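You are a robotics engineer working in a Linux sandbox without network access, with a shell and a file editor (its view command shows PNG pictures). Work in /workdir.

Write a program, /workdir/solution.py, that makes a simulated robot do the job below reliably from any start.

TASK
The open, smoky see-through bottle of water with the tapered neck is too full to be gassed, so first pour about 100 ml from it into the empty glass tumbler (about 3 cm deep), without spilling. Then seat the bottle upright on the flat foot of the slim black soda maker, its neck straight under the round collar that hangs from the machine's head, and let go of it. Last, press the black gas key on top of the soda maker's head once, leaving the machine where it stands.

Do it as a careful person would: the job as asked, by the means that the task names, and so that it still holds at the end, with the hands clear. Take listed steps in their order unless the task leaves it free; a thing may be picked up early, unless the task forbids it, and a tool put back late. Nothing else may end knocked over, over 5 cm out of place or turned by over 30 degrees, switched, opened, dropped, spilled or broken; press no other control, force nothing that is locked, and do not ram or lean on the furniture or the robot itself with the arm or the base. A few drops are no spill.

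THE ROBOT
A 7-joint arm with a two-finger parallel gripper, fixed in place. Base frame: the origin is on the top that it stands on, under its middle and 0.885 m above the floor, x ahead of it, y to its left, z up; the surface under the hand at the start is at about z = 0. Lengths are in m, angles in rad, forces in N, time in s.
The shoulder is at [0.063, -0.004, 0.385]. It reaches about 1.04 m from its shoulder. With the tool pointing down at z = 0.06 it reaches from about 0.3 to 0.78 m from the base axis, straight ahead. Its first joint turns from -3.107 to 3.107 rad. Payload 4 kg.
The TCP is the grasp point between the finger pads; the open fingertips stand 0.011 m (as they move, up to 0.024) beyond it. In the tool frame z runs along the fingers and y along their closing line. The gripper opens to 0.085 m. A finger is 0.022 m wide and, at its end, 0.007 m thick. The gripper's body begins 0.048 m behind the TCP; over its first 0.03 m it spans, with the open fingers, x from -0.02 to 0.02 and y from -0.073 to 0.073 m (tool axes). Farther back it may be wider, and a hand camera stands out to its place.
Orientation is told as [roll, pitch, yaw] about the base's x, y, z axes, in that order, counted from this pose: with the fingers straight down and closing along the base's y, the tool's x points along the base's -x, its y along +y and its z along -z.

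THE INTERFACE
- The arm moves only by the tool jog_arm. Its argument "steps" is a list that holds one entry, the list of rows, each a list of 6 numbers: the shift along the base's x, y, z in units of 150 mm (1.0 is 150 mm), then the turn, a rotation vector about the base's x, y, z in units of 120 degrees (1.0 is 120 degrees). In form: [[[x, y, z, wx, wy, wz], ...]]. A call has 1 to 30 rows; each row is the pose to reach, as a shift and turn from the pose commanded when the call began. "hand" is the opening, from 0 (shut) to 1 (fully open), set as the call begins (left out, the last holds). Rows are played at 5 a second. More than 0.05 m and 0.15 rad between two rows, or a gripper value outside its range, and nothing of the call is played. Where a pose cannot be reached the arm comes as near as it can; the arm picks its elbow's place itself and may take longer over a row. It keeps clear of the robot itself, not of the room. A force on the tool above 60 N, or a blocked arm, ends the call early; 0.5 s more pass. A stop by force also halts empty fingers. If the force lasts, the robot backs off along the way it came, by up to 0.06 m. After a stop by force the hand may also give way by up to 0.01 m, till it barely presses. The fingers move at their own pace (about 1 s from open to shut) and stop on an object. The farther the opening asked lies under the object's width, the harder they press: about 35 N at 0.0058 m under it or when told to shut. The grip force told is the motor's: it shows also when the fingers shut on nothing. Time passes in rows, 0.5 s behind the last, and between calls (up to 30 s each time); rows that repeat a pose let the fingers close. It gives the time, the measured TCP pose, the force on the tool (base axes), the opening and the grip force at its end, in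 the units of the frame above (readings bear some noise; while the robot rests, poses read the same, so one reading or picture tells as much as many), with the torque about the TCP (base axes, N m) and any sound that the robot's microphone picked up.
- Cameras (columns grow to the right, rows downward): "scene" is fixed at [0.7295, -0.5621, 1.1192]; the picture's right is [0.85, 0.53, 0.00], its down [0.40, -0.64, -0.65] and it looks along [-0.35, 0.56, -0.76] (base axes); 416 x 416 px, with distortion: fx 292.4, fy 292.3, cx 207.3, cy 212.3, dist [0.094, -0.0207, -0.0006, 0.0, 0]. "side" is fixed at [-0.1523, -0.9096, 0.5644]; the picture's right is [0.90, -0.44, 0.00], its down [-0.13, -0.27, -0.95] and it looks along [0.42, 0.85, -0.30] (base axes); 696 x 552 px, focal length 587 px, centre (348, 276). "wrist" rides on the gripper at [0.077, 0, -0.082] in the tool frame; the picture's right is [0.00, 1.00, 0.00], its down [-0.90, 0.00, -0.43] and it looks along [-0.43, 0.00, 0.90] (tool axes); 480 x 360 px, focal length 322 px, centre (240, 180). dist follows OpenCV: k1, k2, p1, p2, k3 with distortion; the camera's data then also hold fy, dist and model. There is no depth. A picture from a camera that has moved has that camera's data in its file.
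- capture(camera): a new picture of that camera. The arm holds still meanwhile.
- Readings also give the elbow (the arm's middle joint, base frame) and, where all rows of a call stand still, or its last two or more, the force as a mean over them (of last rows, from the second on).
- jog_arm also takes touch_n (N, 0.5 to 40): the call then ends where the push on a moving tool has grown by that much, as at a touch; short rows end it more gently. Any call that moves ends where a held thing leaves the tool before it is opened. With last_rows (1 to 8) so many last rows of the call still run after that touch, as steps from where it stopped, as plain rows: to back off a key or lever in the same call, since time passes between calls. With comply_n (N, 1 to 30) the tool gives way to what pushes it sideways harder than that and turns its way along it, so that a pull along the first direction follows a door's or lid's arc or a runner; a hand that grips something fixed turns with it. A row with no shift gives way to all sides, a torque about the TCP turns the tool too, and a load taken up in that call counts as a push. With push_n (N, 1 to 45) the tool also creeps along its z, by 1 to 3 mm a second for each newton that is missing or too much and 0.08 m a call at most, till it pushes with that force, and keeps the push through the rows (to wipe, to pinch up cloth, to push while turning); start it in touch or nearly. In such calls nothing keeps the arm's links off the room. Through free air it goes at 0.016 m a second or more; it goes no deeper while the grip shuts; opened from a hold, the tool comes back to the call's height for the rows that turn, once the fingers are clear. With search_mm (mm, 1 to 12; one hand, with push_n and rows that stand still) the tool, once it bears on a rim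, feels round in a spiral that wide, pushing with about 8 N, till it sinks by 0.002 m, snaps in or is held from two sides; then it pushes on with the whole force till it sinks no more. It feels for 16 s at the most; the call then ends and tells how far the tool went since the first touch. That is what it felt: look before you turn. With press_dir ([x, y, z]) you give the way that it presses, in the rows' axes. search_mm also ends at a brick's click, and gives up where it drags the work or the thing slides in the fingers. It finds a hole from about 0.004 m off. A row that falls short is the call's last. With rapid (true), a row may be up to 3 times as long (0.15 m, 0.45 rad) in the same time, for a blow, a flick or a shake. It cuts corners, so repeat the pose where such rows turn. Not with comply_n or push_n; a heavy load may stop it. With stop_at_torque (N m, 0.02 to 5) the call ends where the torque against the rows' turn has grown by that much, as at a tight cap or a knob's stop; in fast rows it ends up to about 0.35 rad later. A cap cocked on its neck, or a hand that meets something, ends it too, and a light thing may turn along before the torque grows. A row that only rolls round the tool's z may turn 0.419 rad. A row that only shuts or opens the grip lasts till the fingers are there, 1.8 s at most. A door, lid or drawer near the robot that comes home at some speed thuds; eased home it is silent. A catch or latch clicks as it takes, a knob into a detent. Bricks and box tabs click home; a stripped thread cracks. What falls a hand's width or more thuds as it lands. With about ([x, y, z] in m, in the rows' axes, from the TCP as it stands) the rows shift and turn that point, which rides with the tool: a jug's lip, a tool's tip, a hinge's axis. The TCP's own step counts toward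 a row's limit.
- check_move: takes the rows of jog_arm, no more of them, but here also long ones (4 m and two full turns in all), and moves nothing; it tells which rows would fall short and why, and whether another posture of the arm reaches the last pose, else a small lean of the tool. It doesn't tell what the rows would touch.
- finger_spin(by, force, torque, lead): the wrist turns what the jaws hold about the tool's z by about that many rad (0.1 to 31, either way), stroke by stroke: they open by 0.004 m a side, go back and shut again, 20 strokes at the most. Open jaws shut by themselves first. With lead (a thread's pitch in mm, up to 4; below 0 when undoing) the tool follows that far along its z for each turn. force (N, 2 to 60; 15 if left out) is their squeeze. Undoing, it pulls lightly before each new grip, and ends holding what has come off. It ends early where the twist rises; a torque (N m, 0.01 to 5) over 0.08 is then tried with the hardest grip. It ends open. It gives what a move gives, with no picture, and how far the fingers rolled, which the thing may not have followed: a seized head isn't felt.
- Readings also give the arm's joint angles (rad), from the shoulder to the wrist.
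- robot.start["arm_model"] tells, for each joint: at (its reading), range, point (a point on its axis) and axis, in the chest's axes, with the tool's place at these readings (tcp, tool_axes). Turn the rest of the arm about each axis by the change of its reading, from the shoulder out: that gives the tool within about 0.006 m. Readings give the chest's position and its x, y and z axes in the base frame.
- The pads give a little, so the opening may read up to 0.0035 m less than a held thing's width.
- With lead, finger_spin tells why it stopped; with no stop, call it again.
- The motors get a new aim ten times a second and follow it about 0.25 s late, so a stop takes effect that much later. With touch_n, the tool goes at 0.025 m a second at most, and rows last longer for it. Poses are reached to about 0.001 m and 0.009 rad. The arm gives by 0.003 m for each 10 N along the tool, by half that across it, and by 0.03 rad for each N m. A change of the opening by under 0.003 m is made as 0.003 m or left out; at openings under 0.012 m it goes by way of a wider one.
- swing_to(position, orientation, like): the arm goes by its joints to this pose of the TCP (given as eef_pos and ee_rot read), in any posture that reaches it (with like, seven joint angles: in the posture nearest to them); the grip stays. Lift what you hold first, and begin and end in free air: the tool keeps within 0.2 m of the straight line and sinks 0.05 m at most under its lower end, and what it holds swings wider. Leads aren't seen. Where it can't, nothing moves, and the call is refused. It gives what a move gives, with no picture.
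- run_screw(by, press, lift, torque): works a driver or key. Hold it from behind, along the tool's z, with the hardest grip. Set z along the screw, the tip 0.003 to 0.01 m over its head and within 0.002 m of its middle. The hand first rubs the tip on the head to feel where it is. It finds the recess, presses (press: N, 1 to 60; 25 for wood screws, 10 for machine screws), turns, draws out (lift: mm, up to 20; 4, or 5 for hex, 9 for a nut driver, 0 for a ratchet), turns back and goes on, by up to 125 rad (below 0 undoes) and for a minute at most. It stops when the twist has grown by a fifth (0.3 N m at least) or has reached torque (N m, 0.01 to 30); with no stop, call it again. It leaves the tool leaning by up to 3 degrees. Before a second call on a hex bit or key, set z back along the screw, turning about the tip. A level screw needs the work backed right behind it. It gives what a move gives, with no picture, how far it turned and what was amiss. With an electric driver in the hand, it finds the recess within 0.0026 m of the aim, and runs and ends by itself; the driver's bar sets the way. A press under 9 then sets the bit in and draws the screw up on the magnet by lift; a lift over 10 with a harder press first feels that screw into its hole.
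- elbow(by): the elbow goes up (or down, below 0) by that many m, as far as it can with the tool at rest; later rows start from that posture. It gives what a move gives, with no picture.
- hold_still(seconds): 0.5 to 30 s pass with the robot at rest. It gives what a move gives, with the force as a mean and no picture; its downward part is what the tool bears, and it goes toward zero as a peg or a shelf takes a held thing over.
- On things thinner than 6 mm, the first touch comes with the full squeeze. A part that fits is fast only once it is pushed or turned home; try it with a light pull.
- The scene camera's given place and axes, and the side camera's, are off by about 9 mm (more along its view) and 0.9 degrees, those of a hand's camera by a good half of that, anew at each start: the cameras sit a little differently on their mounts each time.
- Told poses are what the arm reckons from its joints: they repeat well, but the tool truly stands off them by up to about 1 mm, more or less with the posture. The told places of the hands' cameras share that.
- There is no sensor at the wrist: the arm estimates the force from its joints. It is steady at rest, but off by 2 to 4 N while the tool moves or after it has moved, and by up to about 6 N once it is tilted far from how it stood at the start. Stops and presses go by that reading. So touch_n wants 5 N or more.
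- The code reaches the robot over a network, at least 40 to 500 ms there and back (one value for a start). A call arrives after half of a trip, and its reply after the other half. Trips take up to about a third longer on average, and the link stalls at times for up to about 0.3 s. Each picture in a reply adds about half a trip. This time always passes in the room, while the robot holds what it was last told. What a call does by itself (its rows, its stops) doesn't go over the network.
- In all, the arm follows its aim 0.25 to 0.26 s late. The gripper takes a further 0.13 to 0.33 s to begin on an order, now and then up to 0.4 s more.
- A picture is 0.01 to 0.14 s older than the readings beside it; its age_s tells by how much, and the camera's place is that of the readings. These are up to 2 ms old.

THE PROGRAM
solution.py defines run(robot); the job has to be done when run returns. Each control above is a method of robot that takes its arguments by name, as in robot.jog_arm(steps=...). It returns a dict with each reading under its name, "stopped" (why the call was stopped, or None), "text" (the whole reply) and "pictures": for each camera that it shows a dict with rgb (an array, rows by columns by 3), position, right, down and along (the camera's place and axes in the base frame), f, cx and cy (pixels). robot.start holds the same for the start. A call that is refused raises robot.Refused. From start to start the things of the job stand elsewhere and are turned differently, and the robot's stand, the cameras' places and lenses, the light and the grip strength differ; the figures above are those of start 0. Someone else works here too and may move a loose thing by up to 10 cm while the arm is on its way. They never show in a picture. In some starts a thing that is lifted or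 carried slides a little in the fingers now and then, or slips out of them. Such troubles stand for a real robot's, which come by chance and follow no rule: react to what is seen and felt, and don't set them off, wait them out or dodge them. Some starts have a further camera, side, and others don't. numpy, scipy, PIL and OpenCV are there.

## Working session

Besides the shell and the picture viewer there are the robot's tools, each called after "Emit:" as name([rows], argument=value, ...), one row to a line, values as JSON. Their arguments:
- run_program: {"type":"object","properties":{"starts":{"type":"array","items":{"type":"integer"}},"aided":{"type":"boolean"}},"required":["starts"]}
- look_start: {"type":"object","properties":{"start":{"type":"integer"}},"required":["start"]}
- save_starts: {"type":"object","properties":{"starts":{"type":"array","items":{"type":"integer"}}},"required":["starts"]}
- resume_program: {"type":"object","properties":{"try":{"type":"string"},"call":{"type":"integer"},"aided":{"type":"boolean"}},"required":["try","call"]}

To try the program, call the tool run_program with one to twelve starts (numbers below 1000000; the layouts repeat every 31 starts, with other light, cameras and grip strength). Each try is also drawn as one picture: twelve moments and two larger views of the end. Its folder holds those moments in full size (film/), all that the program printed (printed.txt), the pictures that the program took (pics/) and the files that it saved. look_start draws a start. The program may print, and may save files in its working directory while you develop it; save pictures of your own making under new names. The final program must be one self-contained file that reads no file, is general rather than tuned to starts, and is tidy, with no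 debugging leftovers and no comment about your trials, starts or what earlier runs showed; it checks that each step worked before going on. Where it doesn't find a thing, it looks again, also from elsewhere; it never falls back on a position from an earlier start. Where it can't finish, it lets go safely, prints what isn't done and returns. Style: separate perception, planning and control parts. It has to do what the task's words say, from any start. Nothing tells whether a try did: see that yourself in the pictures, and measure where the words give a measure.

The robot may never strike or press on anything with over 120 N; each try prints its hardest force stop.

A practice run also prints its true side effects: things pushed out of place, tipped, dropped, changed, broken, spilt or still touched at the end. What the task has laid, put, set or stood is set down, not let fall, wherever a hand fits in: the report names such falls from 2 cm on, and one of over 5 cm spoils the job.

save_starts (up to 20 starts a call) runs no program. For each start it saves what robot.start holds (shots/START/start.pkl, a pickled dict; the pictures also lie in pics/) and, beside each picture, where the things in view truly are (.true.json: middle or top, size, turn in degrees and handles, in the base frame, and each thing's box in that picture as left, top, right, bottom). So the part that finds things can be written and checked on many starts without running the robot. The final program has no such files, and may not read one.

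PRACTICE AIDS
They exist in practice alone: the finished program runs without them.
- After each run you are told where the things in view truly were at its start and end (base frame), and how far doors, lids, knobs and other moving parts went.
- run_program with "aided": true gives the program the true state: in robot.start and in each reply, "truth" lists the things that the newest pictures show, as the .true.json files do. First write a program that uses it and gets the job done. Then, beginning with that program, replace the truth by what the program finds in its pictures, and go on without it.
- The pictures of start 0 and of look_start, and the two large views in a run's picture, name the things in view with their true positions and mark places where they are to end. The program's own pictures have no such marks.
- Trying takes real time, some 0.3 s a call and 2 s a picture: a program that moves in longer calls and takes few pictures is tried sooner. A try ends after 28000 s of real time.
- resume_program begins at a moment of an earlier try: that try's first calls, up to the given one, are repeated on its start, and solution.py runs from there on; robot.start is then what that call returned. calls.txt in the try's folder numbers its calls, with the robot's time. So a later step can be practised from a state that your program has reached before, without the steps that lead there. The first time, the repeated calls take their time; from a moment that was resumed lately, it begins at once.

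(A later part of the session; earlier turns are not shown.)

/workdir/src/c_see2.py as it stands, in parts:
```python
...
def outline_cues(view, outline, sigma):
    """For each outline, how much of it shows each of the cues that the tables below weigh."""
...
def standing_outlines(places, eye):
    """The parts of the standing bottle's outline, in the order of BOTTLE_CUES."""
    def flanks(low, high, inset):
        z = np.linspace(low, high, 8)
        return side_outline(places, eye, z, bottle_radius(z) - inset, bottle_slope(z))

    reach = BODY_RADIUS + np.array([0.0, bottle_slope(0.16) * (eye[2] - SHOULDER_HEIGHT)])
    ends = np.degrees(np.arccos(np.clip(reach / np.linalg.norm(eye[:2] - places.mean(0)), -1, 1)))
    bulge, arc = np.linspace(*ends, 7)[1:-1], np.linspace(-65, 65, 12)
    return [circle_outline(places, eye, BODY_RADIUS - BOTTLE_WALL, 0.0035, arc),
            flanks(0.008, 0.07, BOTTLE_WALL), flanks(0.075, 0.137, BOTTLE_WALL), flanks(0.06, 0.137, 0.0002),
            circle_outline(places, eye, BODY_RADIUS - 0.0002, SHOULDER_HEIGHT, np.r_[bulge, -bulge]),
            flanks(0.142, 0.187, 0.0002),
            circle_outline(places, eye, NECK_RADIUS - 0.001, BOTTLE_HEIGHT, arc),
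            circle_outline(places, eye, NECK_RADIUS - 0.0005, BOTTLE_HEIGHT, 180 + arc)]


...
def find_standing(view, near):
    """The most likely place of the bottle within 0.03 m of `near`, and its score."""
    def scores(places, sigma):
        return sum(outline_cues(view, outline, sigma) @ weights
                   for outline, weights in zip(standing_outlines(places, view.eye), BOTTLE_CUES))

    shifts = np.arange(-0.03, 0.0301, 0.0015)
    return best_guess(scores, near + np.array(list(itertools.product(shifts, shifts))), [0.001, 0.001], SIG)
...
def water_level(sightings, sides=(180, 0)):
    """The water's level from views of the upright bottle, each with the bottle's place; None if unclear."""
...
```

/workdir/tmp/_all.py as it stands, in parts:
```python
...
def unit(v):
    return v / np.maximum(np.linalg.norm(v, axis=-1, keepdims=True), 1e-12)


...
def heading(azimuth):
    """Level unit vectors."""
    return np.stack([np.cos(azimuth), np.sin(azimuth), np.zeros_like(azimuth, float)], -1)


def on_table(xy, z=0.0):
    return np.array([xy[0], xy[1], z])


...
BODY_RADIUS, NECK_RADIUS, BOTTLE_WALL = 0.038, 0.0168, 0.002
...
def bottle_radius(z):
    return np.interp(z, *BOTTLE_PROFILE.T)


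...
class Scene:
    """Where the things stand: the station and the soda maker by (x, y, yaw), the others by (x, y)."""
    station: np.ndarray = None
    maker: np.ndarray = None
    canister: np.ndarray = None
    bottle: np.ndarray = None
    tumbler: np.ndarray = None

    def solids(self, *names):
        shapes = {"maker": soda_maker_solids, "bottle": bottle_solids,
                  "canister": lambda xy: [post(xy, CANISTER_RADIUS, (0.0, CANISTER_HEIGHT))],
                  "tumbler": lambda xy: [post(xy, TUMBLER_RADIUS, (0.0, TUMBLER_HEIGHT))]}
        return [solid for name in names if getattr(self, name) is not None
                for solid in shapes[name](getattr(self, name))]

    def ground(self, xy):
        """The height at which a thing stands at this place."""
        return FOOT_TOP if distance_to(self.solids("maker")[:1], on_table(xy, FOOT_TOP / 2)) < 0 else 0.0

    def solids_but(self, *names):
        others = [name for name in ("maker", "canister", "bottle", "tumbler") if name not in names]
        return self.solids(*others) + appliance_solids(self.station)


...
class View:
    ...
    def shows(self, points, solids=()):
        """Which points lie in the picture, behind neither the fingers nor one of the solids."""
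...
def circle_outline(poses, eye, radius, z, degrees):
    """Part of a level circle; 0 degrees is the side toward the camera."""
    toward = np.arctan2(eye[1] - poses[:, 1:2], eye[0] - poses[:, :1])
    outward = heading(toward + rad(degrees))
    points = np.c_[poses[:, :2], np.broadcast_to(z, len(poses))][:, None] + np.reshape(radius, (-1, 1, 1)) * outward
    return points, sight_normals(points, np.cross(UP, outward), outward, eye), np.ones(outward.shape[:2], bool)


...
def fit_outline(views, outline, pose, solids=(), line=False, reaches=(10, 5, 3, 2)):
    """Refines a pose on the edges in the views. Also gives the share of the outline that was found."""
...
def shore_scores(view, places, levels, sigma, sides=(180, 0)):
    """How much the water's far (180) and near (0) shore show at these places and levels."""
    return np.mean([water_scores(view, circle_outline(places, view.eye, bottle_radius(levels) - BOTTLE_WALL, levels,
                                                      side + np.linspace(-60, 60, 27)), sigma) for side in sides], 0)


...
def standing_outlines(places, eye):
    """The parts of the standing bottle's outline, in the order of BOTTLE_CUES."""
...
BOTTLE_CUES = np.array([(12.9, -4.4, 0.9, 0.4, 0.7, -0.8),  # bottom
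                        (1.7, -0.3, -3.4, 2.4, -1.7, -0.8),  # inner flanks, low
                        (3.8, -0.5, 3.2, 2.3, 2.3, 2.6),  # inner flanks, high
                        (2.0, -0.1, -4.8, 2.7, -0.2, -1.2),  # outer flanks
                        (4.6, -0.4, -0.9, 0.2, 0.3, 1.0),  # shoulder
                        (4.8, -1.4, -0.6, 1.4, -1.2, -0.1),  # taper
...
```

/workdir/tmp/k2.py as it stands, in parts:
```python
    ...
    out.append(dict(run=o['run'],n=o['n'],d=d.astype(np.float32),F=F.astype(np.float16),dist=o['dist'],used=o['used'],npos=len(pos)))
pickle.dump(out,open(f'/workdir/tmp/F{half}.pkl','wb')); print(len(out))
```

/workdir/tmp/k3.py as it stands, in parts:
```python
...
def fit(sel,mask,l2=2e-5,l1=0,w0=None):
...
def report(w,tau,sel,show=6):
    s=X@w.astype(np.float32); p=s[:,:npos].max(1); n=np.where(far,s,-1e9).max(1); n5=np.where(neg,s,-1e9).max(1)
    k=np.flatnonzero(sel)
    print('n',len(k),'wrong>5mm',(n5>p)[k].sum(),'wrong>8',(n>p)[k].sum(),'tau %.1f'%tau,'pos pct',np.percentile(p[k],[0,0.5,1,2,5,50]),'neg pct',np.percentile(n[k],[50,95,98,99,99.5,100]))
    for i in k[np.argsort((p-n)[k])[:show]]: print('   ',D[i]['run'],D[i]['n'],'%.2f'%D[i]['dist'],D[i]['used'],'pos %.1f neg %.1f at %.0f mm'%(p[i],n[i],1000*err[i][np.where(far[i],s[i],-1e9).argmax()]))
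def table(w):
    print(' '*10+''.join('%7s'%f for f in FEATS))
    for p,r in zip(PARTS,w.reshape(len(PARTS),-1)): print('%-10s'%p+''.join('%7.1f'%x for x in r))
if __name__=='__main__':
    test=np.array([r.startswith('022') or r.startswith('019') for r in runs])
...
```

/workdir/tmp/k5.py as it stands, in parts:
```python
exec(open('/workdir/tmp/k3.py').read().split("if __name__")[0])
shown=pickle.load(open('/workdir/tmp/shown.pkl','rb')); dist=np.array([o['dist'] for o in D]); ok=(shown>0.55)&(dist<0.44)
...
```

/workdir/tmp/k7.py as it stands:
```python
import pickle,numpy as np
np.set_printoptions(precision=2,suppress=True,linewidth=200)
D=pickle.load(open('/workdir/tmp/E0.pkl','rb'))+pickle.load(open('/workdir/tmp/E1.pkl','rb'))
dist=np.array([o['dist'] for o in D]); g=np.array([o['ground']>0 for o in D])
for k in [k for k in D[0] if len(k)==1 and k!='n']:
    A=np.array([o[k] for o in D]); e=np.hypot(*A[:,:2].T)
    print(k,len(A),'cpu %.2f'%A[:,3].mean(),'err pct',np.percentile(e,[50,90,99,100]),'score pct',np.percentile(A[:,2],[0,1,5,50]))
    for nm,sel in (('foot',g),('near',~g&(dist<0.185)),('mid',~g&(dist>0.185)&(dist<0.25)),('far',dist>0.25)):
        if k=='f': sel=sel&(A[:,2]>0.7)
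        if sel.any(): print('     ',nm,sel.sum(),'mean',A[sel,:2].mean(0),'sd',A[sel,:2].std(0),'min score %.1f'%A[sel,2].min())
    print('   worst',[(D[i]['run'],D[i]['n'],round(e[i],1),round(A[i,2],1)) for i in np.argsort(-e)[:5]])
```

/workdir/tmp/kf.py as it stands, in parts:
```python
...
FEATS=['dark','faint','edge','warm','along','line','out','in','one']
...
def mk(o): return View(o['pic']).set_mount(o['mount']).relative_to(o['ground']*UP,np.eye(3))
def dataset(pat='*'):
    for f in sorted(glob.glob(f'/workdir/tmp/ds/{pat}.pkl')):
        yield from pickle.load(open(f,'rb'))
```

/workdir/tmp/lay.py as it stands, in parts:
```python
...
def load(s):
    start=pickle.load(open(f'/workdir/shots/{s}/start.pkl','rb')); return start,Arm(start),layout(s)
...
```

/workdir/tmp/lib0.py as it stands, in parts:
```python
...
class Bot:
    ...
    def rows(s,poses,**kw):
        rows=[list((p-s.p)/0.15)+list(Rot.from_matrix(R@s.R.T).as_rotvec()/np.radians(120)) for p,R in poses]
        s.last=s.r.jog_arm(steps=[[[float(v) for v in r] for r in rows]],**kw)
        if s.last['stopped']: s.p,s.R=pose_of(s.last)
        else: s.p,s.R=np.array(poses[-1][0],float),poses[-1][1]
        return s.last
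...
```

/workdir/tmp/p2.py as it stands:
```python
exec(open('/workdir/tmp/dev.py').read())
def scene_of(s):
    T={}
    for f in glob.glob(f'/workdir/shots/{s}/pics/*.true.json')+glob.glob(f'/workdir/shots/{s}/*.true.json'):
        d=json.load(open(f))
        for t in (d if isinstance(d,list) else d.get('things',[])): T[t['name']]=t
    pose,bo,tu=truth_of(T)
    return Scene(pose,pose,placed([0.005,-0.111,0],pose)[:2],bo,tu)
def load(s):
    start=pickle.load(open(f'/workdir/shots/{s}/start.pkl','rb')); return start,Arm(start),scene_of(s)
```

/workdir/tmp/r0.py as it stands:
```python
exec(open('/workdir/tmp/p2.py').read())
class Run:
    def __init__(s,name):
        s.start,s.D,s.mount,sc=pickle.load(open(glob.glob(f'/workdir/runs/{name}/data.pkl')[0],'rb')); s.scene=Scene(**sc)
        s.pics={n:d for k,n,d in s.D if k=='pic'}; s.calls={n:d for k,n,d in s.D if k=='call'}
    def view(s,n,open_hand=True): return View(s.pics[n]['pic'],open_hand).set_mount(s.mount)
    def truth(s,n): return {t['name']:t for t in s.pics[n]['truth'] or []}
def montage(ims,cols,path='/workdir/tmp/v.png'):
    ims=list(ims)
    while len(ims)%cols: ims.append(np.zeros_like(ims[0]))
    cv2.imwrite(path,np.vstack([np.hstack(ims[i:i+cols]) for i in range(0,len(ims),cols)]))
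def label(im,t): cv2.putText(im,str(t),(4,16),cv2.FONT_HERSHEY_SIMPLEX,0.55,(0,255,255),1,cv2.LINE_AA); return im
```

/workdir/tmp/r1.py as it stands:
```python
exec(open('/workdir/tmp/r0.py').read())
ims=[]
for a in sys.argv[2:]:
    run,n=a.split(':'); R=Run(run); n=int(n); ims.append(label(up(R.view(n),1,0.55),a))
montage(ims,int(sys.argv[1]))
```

```bash
cd /workdir && sed -i 's/circle_outline(places, eye, BODY_RADIUS - BOTTLE_WALL, 0.0035, arc)/circle_outline(places, eye, BODY_RADIUS - BOTTLE_WALL, BOTTLE_WALL, arc)/' src/c_see2.py && cat > tmp/k8.py <<'E'
exec(open('/workdir/tmp/kf.py').read())
cv2.setNumThreads(1)
half=int(sys.argv[1]); rng=np.random.default_rng(half); out=[]
levels=np.arange(0.045,0.19,0.00025)
for i,o in enumerate(dataset()):
    if i%2!=half or o['dist']>0.45 or o['shown']<0.55: continue
    v=mk(o); near=o['xy']+rng.uniform(-0.02,0.02,2); r=dict(run=o['run'],n=o['n'],dist=o['dist'],ground=o['ground'],after=o['after'])
    al=unit(o['xy']-v.eye[:2]); B=np.array([al,al[::-1]*[-1,1]])
    t=time.process_time(); p,s=find_standing(v,near); r['a']=np.r_[B@(p-o['xy'])*1000,s,time.process_time()-t]
    q,s=fit_outline([v],bottle_outline,p,reaches=(3,2)); r['f']=np.r_[B@(q-o['xy'])*1000,s,0]
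    if s>0.7: p=q
    r['g']=np.r_[B@(p-o['xy'])*1000,1,0]
    r['place']=p; r['old']=water_level([(v,p)]); P=np.tile(p,(len(levels),1))
    r['cues']=np.hstack([outline_cues(v,circle_outline(P,v.eye,bottle_radius(levels)-BOTTLE_WALL,levels,side+np.linspace(-60,60,27)),1.0) for side in (0,180)]).astype(np.float32)
    out.append(r)
pickle.dump(out,open(f'/workdir/tmp/E{half}.pkl','wb'))
E
time (OMP_NUM_THREADS=1 python tmp/k8.py 0 & OMP_NUM_THREADS=1 python tmp/k8.py 1; wait); python tmp/k7.py; python - <<'E'
import pickle,numpy as np
D=pickle.load(open('/workdir/tmp/E0.pkl','rb'))+pickle.load(open('/workdir/tmp/E1.pkl','rb'))
D.sort(key=lambda o:(o['run'],o['n']))
for run in sorted({o['run'] for o in D}):
    print(run,' '.join(('|' if o['after'] and not p['after'] else '')+('%.1f'%(1000*o['old']) if o['old'] else '--') for p,o in zip([D[0]]+[o for o in D if o['run']==run],[o for o in D if o['run']==run])))
E
```

```text
a 998 cpu 0.33 err pct [1.36 2.43 3.38 4.86] score pct [23.19 26.27 27.83 31.57]
      foot 83 mean [-0.75  0.37] sd [1.46 0.92] min score 25.4
      near 280 mean [-1.04  0.05] sd [0.88 0.72] min score 26.0
      mid 279 mean [-0.88  0.31] sd [1.03 0.84] min score 26.1
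      far 356 mean [0.06 0.25] sd [1.26 0.97] min score 23.2
   worst [('022_start103', 17, np.float64(4.9), np.float64(27.9)), ('012_start4', 60, np.float64(4.0), np.float64(33.5)), ('022_start54', 165, np.float64(3.8), np.float64(30.5)), ('019_start73', 26, np.float64(3.7), np.float64(35.6)), ('018_start62', 153, np.float64(3.6), np.float64(32.7))]
f 998 cpu 0.00 err pct [1.09 2.14 3.33 5.16] score pct [0.21 0.39 0.48 0.85]
      foot 17 mean [-1.26  0.52] sd [0.92 1.08] min score 0.7
      near 241 mean [-0.83  0.12] sd [0.66 0.72] min score 0.7
      mid 254 mean [-0.26  0.39] sd [0.84 0.82] min score 0.7
      far 288 mean [0.21 0.25] sd [0.81 0.83] min score 0.7
   worst [('015_start32', 137, np.float64(5.2), np.float64(0.2)), ('011_start1', 175, np.float64(4.8), np.float64(0.4)), ('022_start53', 142, np.float64(4.5), np.float64(0.5)), ('012_start10', 16, np.float64(3.8), np.float64(0.5)), ('019_start75', 155, np.float64(3.7), np.float64(0.6))]
g 998 cpu 0.00 err pct [1.11 2.11 2.93 4.86] score pct [1. 1. 1. 1.]
      foot 83 mean [-0.79  0.36] sd [1.38 0.93] min score 1.0
      near 280 mean [-0.84  0.11] sd [0.69 0.71] min score 1.0
      mid 279 mean [-0.27  0.38] sd [0.88 0.83] min score 1.0
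      far 356 mean [0.15 0.25] sd [0.98 0.89] min score 1.0
   worst [('022_start103', 17, np.float64(4.9), np.float64(1.0)), ('022_start54', 165, np.float64(3.8), np.float64(1.0)), ('022_start53', 18, np.float64(3.6), np.float64(1.0)), ('022_start55', 162, np.float64(3.3), np.float64(1.0)), ('017_start49', 195, np.float64(3.3), np.float64(1.0))]
008_start0 117.2 117.1 117.4 117.3 |99.4 98.9 90.8 90.2 90.1 90.2 90.7 90.9 91.5 91.3
009_start0 117.3 116.4 116.1 -- 117.1 -- 116.1 |95.9 90.2 90.9 89.8 91.4 90.8 91.1
009_start7 118.0 118.3 117.6 117.9 |97.9 89.6 90.6
009_start9 -- 118.0 117.4 118.1 117.9 117.7 117.9 |94.9 94.9 94.6 94.6 94.6 96.8 93.2 95.1 94.6 93.9 93.1 94.8 95.2 94.0 93.4 93.0 94.9 93.8 94.6 93.8 93.3
010_start0 117.2 117.5 117.2 117.6 117.3 118.2 117.3 117.4 |94.2 95.5 94.7 95.1 95.8
010_start16 117.4 117.2 117.6 117.9 118.2 117.9 118.1 118.0 |94.6 94.1 94.5 94.2 95.1
011_start1 119.4 118.8 118.3 118.1 118.3 118.5 118.4 117.6 118.2 118.0 117.8 117.5 117.6 118.2 118.1 |91.4 91.4 90.7 91.0 90.1
011_start2 117.6 117.6 116.8 117.1 117.6 117.8 117.8 117.8 |89.6 90.7 91.5
011_start3 117.1 117.3 116.7 118.5 118.2 |96.5 96.9 96.8 96.9 97.4
011_start5 116.7 117.9 118.1 117.9 118.3 118.1 118.1 117.9 |89.4 89.6 89.2 88.9 88.3
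011_start8 116.3 118.2 118.7 118.7 118.7 118.8 |91.8 91.0 92.0 91.6 91.9
011_start9 117.7 117.3 118.3 117.9 118.2 118.1 |91.0 91.1 91.2 90.8 89.3
012_start10 119.3 117.4 119.1 119.4 118.9 117.6 118.5 118.7 |96.2 95.3 96.0 96.2 96.5
012_start11 118.2 118.3 118.6 118.3 118.6 118.2 118.1 |86.5 86.6 86.6 85.0
012_start12 117.1 117.4 117.5 117.9 |89.2 89.1 89.3 89.6 88.1
012_start4 117.2 115.9 117.5 118.0 118.4 118.6 118.4 116.7 118.6 118.4 |94.8 93.9 94.4 93.9 94.4 95.9
012_start6 117.5 117.5 117.3 117.6 117.4 117.7 117.5 117.9 |93.6 94.2 93.1 93.4 93.4
012_start7 117.6 118.1 118.2 118.1 117.9 118.2 117.8 117.7 118.2 |92.1 92.3 92.7 93.7
013_start13 117.4 119.2 117.5 117.3 117.9 117.9 117.9 |90.1 90.4 90.1 90.0 89.3 90.2 89.5 89.8 90.1 89.8
013_start14 117.3 117.4 117.9 118.4 117.9 117.8 117.7 118.0 |89.1 89.9 89.2 90.0 90.4
013_start15 117.7 117.8 117.0 117.5 117.3 117.8 117.6 |92.6 92.9 91.4
013_start17 116.4 117.4 116.9 117.9 117.1 117.0 117.7 117.6 |94.6 94.7 94.7 94.9 95.9
013_start18 116.9 117.4 117.4 118.2 117.2 117.6 117.4 117.6 |91.4 91.2 91.3 91.9 92.9
013_start19 117.8 118.3 118.4 118.3 118.2 118.3 |95.7 95.4 94.4 95.0 93.4
014_start31 117.1 117.6 117.4 118.4 117.4 117.8
014_start34 117.2 117.3 117.1 117.9 118.0 |92.2 92.3 91.6 91.9 91.0
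014_start39 116.1 117.0 119.0 119.1 117.0 118.2 117.2 118.6 117.2 118.4 119.4 117.9 117.6 117.8 117.7 |94.2 94.6 94.3 94.5 93.9
014_start40 117.1 117.2 117.0 117.3 117.4 117.0 |92.4 93.9 92.0 92.3 93.4
014_start42 117.2 117.7 117.6 117.7 117.3 117.3 117.9 |92.5 91.6 91.8 92.1 92.1 92.5
014_start44 117.6 117.6 117.6 118.0 117.9 117.6 |94.7 95.1 94.4 94.9 95.0
015_start31 117.1 116.9 117.4 117.0 117.6 117.1 118.2 117.7 117.7 |83.3 83.7 83.5 83.6 83.5 84.3
015_start32 118.0 118.1 117.8 118.2 118.2 117.8 117.8 117.8 |91.6 92.2 92.1 93.7
015_start33 118.0 117.6 116.7 116.8 117.5 117.9 116.5 117.3 |92.7 92.4 92.6
015_start35 117.1 117.4 116.9 117.5 117.2 117.1 116.8 117.7 117.2 116.6 116.6 117.2 116.6 116.8 116.7 117.1 |91.5 91.3 91.8 92.8
015_start36 117.0 117.1 116.2 116.5 116.5 116.6 117.3 117.0 117.2 |91.2 90.2 91.2 91.1 92.5
015_start37 117.7 117.8 117.9 118.1 118.5 117.9 117.8 118.1 |94.6 94.7 95.6
016_start31 117.0 117.1 117.5 117.7 117.7 117.7 117.3 118.1 117.8 117.8 |89.6 89.4 89.6 89.8 90.0 89.7 88.2
016_start33 117.8 117.8 118.1 117.8 118.1 118.0 |92.3 91.7 92.2 92.5 92.9
016_start35 117.3 116.3 117.9 118.8 117.5 116.9 117.3 118.0 |90.9 90.1 90.9 91.2 91.9
016_start36 117.0 115.8 117.1 117.3 117.4 116.7 117.2 117.3 |91.2 90.9 91.3 91.4 92.3
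016_start38 117.6 118.0 118.4 118.0 117.3 118.0 117.9 117.9 |91.1 90.5 91.3 91.8
016_start41 118.7 118.0 118.8 117.6 118.2 117.4 117.3 117.4 117.7 |90.6 91.9 90.8 91.6 92.2
016_start43 117.1 116.8 118.2 |93.1 94.2 94.4 95.4
016_start45 118.2 117.9 118.4 118.4 117.8 118.5 |91.3 92.5 92.3 93.0
017_start46 116.7 116.7 116.8 117.4 117.3 117.6 117.1 117.2 118.4 117.7 117.5 |91.1 91.7 91.5 91.1 91.2 90.9 91.3 91.9 92.3 92.6
017_start47 117.2 117.7 115.1 118.2 118.3 118.7 118.4 118.0 118.3 118.5 |92.5 91.7 91.4 92.2 91.9 93.7 93.2 93.7 93.0 93.4
017_start48 116.5 117.4 117.1 117.6 117.2 117.6 118.5 117.7 118.2 |93.5 93.6 92.3 93.0 92.4 93.8 93.8 94.6 94.5 94.9
017_start49 116.8 117.5 117.3 117.5 117.7 117.6 118.3 117.8 117.9 116.9 117.7 118.1 117.6 117.4 117.6 118.1 |93.3 92.1 93.3 92.4 92.5 93.4 94.1 95.4 95.2 94.6
017_start50 117.0 117.1 117.5 118.3 117.3 117.2 116.9 116.2 118.8 117.6 117.5 117.6 117.6 |92.0 -- 92.3 93.5 92.6 92.5 91.4 92.4 93.3
018_start47 116.9 117.5 117.7 118.3 117.4 117.5 117.8 118.2 117.5 118.3 117.7 117.9 -- 117.7 |94.9 94.4 93.4 93.4 94.2 94.2 93.8 94.4 95.1 94.1
018_start50 117.4 117.4 117.8 118.5 118.0 118.1 118.3 115.6 117.5 118.5 118.6 118.5 117.8 118.3 118.5 118.3 117.8 |95.9 95.3 95.1 95.3 96.2 96.2 96.4 96.9 96.3 97.2
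018_start62 117.5 117.2 115.9 117.0 117.7 116.8 117.0 116.2 117.0 117.2 117.4 116.5 116.1 |90.7 91.8 91.3 91.0 91.6 90.9 91.6 92.1 91.9 92.3
018_start69 117.3 118.8 118.3 118.3 118.2 117.9 117.4 116.5 117.7 117.6 |89.7 90.5 89.7 89.8 89.8 89.7 90.4 91.2 91.1 91.1
019_start63 117.5 117.6 118.1 118.5 117.2 118.4 118.3 118.4 |94.8 95.6 95.7 96.3
019_start64 117.9 117.8 117.9 117.7 117.5 118.0 117.6 117.9 118.1 117.5 117.5 118.2 |92.8 92.7 92.8 93.3 92.8 91.9 93.1 93.5 93.1 92.1 90.2 93.0 93.0 92.9
019_start65 116.7 117.0 116.9 117.7 117.8 |92.2 92.8 92.3 93.0 92.9
019_start67 117.0 117.9 118.5 118.3 118.3 117.8 118.1 |94.3 94.2 94.3 94.1 94.3 94.0 92.9 91.6 94.2 93.9 94.1
019_start70 116.5 120.0 117.8 117.7 117.4 117.6 |92.4 93.9 92.1 92.9 91.8
019_start71 117.3 117.4 116.7 117.2 117.5 117.6 |93.1 93.5 93.2 92.7 91.7
019_start72 117.9 116.5 118.2 118.0 117.4 117.9 |92.4 92.3 92.8 93.0 93.1
019_start73 118.0 118.8 119.5 119.4 118.9 117.8 118.7 118.5 |92.5 92.7 93.3 92.9 95.2
019_start75 117.2 118.4 117.7 117.8 117.5 117.8 |93.0 92.5 93.0 93.2 91.8
019_start76 117.8 117.1 118.1 118.1 117.7 118.1 117.6 118.0 |88.1 87.7 88.2 89.0 87.6
022_start101 117.6 118.9 118.3 118.3 118.5 118.0 |92.1 93.5 94.1 94.5 94.3
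022_start103 115.0 117.0 117.8 119.2 118.3 118.3 |92.3 90.7 93.2 93.2 94.0
022_start52 117.2 118.6 117.5 117.8 117.7 117.6 |92.6 93.2 93.0 93.4 93.1
022_start53 119.8 117.9 118.4 115.8 118.5 118.9 119.6 118.0 119.2 116.5 116.6 119.4 118.3 118.8 116.9 116.7 117.2 117.7 118.0 115.9 117.5 120.5 115.9 118.5 119.0 118.5 117.1
022_start54 118.2 117.2 118.3 117.7 119.0 118.1 118.3 118.5 119.1 -- 119.3 -- -- |96.2 97.1 96.0 96.2 99.3
022_start55 -- 116.9 115.9 118.4 -- -- 116.8 -- -- |92.2 92.4 92.1 91.3 92.6
real	3m13.650s
user	6m20.649s
sys	0m2.660s
```

```bash
cd /workdir && cat > tmp/k9.py <<'E'
exec(open('/workdir/tmp/kf.py').read())
D=pickle.load(open('/workdir/tmp/E0.pkl','rb'))+pickle.load(open('/workdir/tmp/E1.pkl','rb'))
E={(o['run'],o['n']):o for o in D}; levels=np.arange(0.045,0.19,0.00025); rows=[]
for o in dataset():
    e=E.get((o['run'],o['n']))
    if e is None: continue
    v=mk(o); P=np.tile(e['place'],(len(levels),1))
    near,far=(ndimage.gaussian_filter1d(shore_scores(v,P,levels,1.2,(s,)),1.5) for s in (0,180))
    same=[x['old'] for x in D if x['run']==e['run'] and x['after']==e['after'] and x['old']]
    e['true']=np.median(same); e['near'],e['far']=near,far; rows.append(e)
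    s=(near+far)/2; t=np.abs(levels-e['true'])<0.008
    e['pos'],e['neg']=s[t].max(),s[~t].max()
pickle.dump(rows,open('/workdir/tmp/LV.pkl','wb'))
print(np.percentile([e['pos'] for e in rows],[0,1,5,50]),np.percentile([e['neg'] for e in rows],[50,95,99,100]))
for e in sorted(rows,key=lambda e:-e['neg']/e['pos'])[:16]: print(e['run'],e['n'],'%.2f pos %.2f neg %.2f'%(e['dist'],e['pos'],e['neg']),e['old'])
from scipy.optimize import minimize
from scipy.special import logsumexp
X=np.array([e['cues'] for e in rows]); T=np.array([np.abs(levels-e['true']) for e in rows]); pos=T<0.002; neg=T>0.005
ok=np.array([e['old'] is None or abs(e['old']-e['true'])<0.003 for e in rows])
def f(w):
    s=(X@w)[ok]; return (logsumexp(np.where((pos|neg)[ok],s,-1e9),1)-logsumexp(np.where(pos[ok],s,-1e9),1)).mean()+1e-4*w@w
w=minimize(f,np.zeros(12),method='L-BFGS-B').x; print(w.reshape(2,6).round(1))
s=X@w; p=np.where(T<0.008,s,-1e9).max(1); n=np.where(T>=0.008,s,-1e9).max(1); print(np.percentile(p,[0,1,5,50]),np.percentile(n,[50,95,99,100]),np.percentile(p-n,[0,0.5,1,5]))
est=[]
for r in ndimage.gaussian_filter1d(s,1.5,axis=1):
    k=np.exp((r-r.max())/2); est.append(np.average(levels,weights=k*(np.abs(levels-levels[r.argmax()])<0.006)))
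d=(np.array(est)-[e['true'] for e in rows])*1000; d0=np.array([(e['old'] or np.nan)-e['true'] for e in rows])*1000
print('new',np.mean(d[ok]),np.std(d[ok]),np.abs(d[ok]).max(),'old',np.nanstd(d0[ok]))
E
python tmp/k9.py
```

```text
[0.3322 0.4474 0.5729 0.7395] [0.3024 0.4522 0.534  0.7866]
008_start0 100 0.19 pos 0.74 neg 0.79 0.09942535441819826
008_start0 108 0.19 pos 0.73 neg 0.73 0.09887639250574201
022_start55 48 0.17 pos 0.46 neg 0.45 None
022_start54 74 0.19 pos 0.37 neg 0.35 None
009_start0 72 0.33 pos 0.52 neg 0.48 None
009_start7 76 0.19 pos 0.79 neg 0.73 0.09792611954842532
022_start54 63 0.20 pos 0.37 neg 0.34 None
017_start50 172 0.43 pos 0.57 neg 0.52 None
022_start55 32 0.38 pos 0.53 neg 0.47 None
022_start54 76 0.15 pos 0.40 neg 0.34 None
018_start47 113 0.20 pos 0.73 neg 0.62 None
022_start55 92 0.20 pos 0.33 neg 0.28 None
022_start55 71 0.21 pos 0.36 neg 0.30 None
022_start103 84 0.28 pos 0.62 neg 0.51 0.09066451102341044
009_start0 64 0.19 pos 0.46 neg 0.38 None
022_start53 146 0.29 pos 0.61 neg 0.50 0.116742296156167
[[ 5.5 -0.2 -0.5  0.5  3.1  2.7]
 [ 6.1  0.1  0.1  2.6  0.6  4.7]]
[11.6597 13.591  15.8581 19.2667] [ 8.3139 11.4813 13.3422 20.2994] [-3.3534  3.4135  3.8374  6.1212]
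new 0.14682808349986307 0.6289304378483045 3.0117960859549484 old 0.6033922835934745
```

```bash
cd /workdir && cat > tmp/k10.py <<'E'
"""production features with mined hard negatives"""
exec(open('/workdir/tmp/kf.py').read())
cv2.setNumThreads(1)
half=int(sys.argv[1]); rng=np.random.default_rng(half); out=[]
g=np.arange(-0.0025,0.00251,0.0007); pos=np.array([p for p in itertools.product(g,g) if np.hypot(*p)<0.0027])
def F(v,P): return np.stack([outline_cues(v,o,1.0) for o in standing_outlines(P,v.eye)],1)
sh=np.arange(-0.03,0.0301,0.002); G=np.array(list(itertools.product(sh,sh)))
for i,o in enumerate(dataset()):
    if i%2!=half or o['dist']>0.44 or o['shown']<0.55: continue
    v=mk(o); sc=o['scene']
    r=np.r_[rng.uniform(0.004,0.012,250),rng.uniform(0.012,0.04,450)]; a=rng.uniform(0,7,len(r))
    along=unit(o['xy']-v.eye[:2]); t=rng.uniform(0.004,0.05,200)*rng.choice([-1,1],200)
    d=np.vstack([pos,r[:,None]*heading(a)[:,:2],t[:,None]*along+rng.normal(0,0.001,(200,1))*along[::-1]*[1,-1]])
    Fs=[F(v,o['xy']+d)]; ds=[d]; wins=[]
    cs=[o['xy']+rng.uniform(0.04,0.12)*heading(rng.uniform(0,7))[:2] for _ in range(2)]+[o['xy']-0.05*along,o['xy']+0.05*along]
    cs+=[c[:2]+rng.normal(0,0.015,2) for c in (sc['canister'],sc['maker'],sc['tumbler']) if v.shows(on_table(c,0.05)[None])[0] and np.linalg.norm(c[:2]-v.eye[:2])<0.5]
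    H=[];HD=[]
    for c in cs:
        def scores(P,s): return np.where(np.linalg.norm(P-o['xy'],axis=1)<0.009,0,(F(v,P)*BOTTLE_CUES).sum((1,2)))
        P=c+G; s=scores(P,1); P=P[np.argsort(-s)[:25]]; P=np.vstack([P,np.repeat(P,12,0)+rng.normal(0,0.0008,(300,2))]); s=scores(P,1); P=P[np.argsort(-s)[:60]]
        wins.append((P[0]-o['xy'],s.max())); H.append(F(v,P)); HD.append(P-o['xy'])
    H=np.concatenate(H); HD=np.concatenate(HD); k=np.resize(np.arange(len(H)),420)
    out.append(dict(run=o['run'],n=o['n'],d=np.vstack([d,HD[k]]).astype(np.float32),F=np.concatenate([Fs[0],H[k]]).astype(np.float16),dist=o['dist'],used=o['used'],npos=len(pos),wins=wins,ground=o['ground']))
pickle.dump(out,open(f'/workdir/tmp/F{half}.pkl','wb')); print(len(out))
E
time (OMP_NUM_THREADS=1 python tmp/k10.py 0 & OMP_NUM_THREADS=1 python tmp/k10.py 1; wait)
cat > tmp/k11.py <<'E'
exec(open('/workdir/tmp/k3.py').read().split("if __name__")[0])
PARTS='bottom low bodyin body ears cone mouthnear mouthfar'.split(); FEATS='edge along out in dark warm'.split()
W=[(s,o['run'],o['n'],np.round(1000*d)) for o in D for d,s in o['wins']]
print(np.percentile([w[0] for w in W],[50,90,99,99.9,100])); print(sorted(W,key=lambda w:-w[0])[:8])
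ok=np.ones(len(D),bool); test=np.array([r.startswith('022') or r.startswith('019') for r in runs])
w,tau,l=fit(~test,np.ones(X.shape[2],bool),l2=1e-4); print(l); report(w,tau,test,4)
w,tau,l=fit(ok,np.ones(X.shape[2],bool),l2=1e-4); print(l); table(w); report(w,tau,ok,6)
w=np.round(w); table(w); report(w,tau,ok,6)
E
python tmp/k11.py
```

```text
500
498
[15.42 19.81 23.35 24.95 27.55]
[(np.float64(27.548664239397034), '018_start47', 230, array([ 80., -37.])), (np.float64(26.387777253396223), '009_start9', 266, array([ 108., -101.])), (np.float64(25.487666179110644), '009_start9', 230, array([106., -95.])), (np.float64(25.269187831218844), '017_start46', 188, array([ 67., -65.])), (np.float64(25.093298386939935), '011_start5', 113, array([-15., -96.])), (np.float64(24.939898798676804), '017_start46', 188, array([ 67., -65.])), (np.float64(24.74668973176956), '010_start0', 125, array([ 27., -94.])), (np.float64(24.509143640481618), '009_start9', 225, array([103., -97.]))]
0.07552197701702658
n 228 wrong>5mm 1 wrong>8 0 tau 32.3 pos pct [30.87 31.57 31.63 31.82 32.39 36.87] neg pct [23.67 26.99 27.5  27.82 28.36 28.54]
    022_start53 40 0.38 True pos 33.0 neg 27.9 at 8 mm
    022_start53 186 0.39 True pos 33.6 neg 28.4 at 10 mm
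    022_start53 36 0.33 True pos 32.6 neg 27.0 at 10 mm
    022_start53 179 0.38 True pos 32.9 neg 27.2 at 10 mm
0.07821923174196148
             edge  along    out     in   dark   warm
bottom       12.0   -5.3   -4.2    4.8    0.3   -0.8
low           3.4   -1.9   -3.3    3.6   -1.8   -0.6
bodyin        3.4   -0.2    3.9    2.5    1.9    2.5
body          2.1   -0.1   -4.1    3.1    0.7   -0.3
ears          4.2    0.1   -0.5    0.5    0.2    0.9
cone          6.6   -2.1   -1.7    4.5   -1.6    0.3
mouthnear     3.1   -2.7   -1.5   -1.9   -2.0   -2.5
mouthfar      4.9   -1.5   -2.0   -1.2    0.3    0.4
n 998 wrong>5mm 0 wrong>8 0 tau 32.0 pos pct [29.33 31.46 31.93 32.66 33.45 37.69] neg pct [23.54 26.9  27.59 27.88 28.26 29.15]
    016_start43 105 0.19 True pos 31.3 neg 26.2 at 9 mm
    016_start36 143 0.20 True pos 31.5 neg 25.6 at 42 mm
    019_start64 259 0.19 True pos 33.5 neg 27.5 at 95 mm
    017_start50 238 0.15 True pos 33.0 neg 27.0 at 93 mm
    018_start62 238 0.19 True pos 31.5 neg 25.4 at 36 mm
    009_start9 266 0.20 False pos 34.4 neg 28.2 at 147 mm
             edge  along    out     in   dark   warm
bottom       12.0   -5.0   -4.0    5.0    0.0   -1.0
low           3.0   -2.0   -3.0    4.0   -2.0   -1.0
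bodyin        3.0   -0.0    4.0    3.0    2.0    2.0
body          2.0   -0.0   -4.0    3.0    1.0   -0.0
ears          4.0    0.0   -1.0    1.0    0.0    1.0
cone          7.0   -2.0   -2.0    4.0   -2.0    0.0
mouthnear     3.0   -3.0   -2.0   -2.0   -2.0   -2.0
mouthfar      5.0   -1.0   -2.0   -1.0    0.0    0.0
n 998 wrong>5mm 0 wrong>8 0 tau 32.0 pos pct [28.81 31.53 32.05 32.77 33.79 37.74] neg pct [23.9  27.14 27.76 28.25 28.68 29.02]
    016_start43 105 0.19 True pos 31.4 neg 26.3 at 10 mm
    018_start62 238 0.19 True pos 31.6 neg 26.1 at 94 mm
    009_start9 266 0.20 False pos 34.4 neg 28.7 at 147 mm
    016_start36 143 0.20 True pos 31.5 neg 25.6 at 42 mm
    019_start64 259 0.19 True pos 34.6 neg 28.5 at 95 mm
    022_start53 275 0.38 True pos 32.3 neg 26.3 at 9 mm
real	5m9.113s
user	10m1.515s
sys	0m1.381s
```

```bash
cd /workdir && python - <<'E'
exec(open('/workdir/tmp/r0.py').read())
R=Run('022_start54')
for n in (103,106,71): print(R.truth(n)['soda bottle'],R.pics[n]['grip'])
E
python tmp/B.py '01[6-9]*' '022*' | grep -c shift;  python tmp/B.py '01[6-9]*' '022*' | grep "ERR\|^==\|not seen" | cut -c1-130 | grep -B1 "ERR\|not seen"; python tmp/r1.py 3 022_start54:99 022_start54:101 022_start54:103 022_start54:106 022_start54:108 022_start54:97
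```

```text
{'name': 'soda bottle', 'centre': [0.285, -0.21, 0.107], 'size': [0.076, 0.074, 0.222], 'yaw': 52.0, 'tilt': 54, 'foot_top_z': [0.007, 0.207]} {'height': np.float64(0.083), 'pitch': np.float64(0.22689280275926285), 'ahead': np.float64(0.003)}
{'name': 'soda bottle', 'centre': [0.307, -0.213, 0.119], 'size': [0.076, 0.074, 0.222], 'yaw': 52.0, 'tilt': 7, 'foot_top_z': [0.004, 0.234]} {'height': np.float64(0.07939706137866787), 'pitch': np.float64(0.22689280275926285), 'ahead': np.float64(0.009812630084661357)}
{'name': 'soda bottle', 'centre': [0.33, -0.204, 0.111], 'size': [0.076, 0.074, 0.222], 'yaw': 48.0, 'tilt': 0, 'foot_top_z': [0.0, 0.222]} {'height': np.float64(0.083), 'pitch': np.float64(0.22689280275926285), 'ahead': np.float64(0.003)}
75
== 016_start33  end  387.2 
    224.3  #102 shift [ 1.  -0.3] 2.5deg 0.51 ERR [3.3 0.  5.2] -1deg
    224.3  #103 shift [ 1.1 -0.4] 2.3deg 0.52 ERR [3.3 0.2 5.1] -1deg
--
== 017_start49  end  405.6 
    334.1  #171 shift [0.1 0.6] 1.5deg 0.70 ERR [ 3.4  0.6 -0.8] 1deg
--
== 018_start69  end  384.8 
     86.5  #47 shift [ 0.  -2.3] -0.2deg 0.93 ERR [-0.6 -0.2  3.4] -2deg
    152.7  #87 shift [ 1.2 -6.6] -0.0deg 0.71 ERR [ 0.4 -0.4 -4.8] 0deg
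--
== 019_start73  end  362.6 
     78.1  #39 shift [-0.4  0.2] -0.4deg 0.90 ERR [-1.1  0.   3.1] 0deg
    297.9  #153 shift [-0.8  2.3] 0.1deg 0.95 ERR [-1.2  0.9  3.6] 0deg
    301.1  #155 shift [-0.5  2.2] -0.3deg 0.96 ERR [-1.1  0.9  3.3] 0deg
    307.6  #159 shift [-0.8  2.1] -0.1deg 0.92 ERR [-1.1  1.1  3.5] 0deg
    315.4  #163 shift [-0.6  2.9] -0.1deg 0.90 ERR [-0.8  1.9  3.4] 0deg
    317.9  #165 shift [-0.3 -0.4] -0.4deg 0.93 ERR [-0.7  1.8  3.7] -1deg
    322.3  #167 shift [-0.7 -0.4] -0.2deg 0.95 ERR [-0.9  2.   3.8] 0deg
    326.4  #169 shift [-0.9 -0.6] 0.3deg 0.94 ERR [-0.8  0.9  3.5] 0deg
    330.4  #171 shift [-0.8 -0.7] -0.1deg 0.93 ERR [-1.6  1.8  3.3] 0deg
--
== 022_start54  end  355.6 
    213.4  #103 shift [6.8 3.6] -2.9deg 0.47 ERR [8.5 0.1 7.7] 1degTraceback (most recent call last):
  File "/workdir/tmp/r1.py", line 4, in <module>
    run,n=a.split(':'); R=Run(run); n=int(n); ims.append(label(up(R.view(n),1,0.55),a))
                                                                  ~~~~~~^^^
  File "<string>", line 6, in view
KeyError: 99
```

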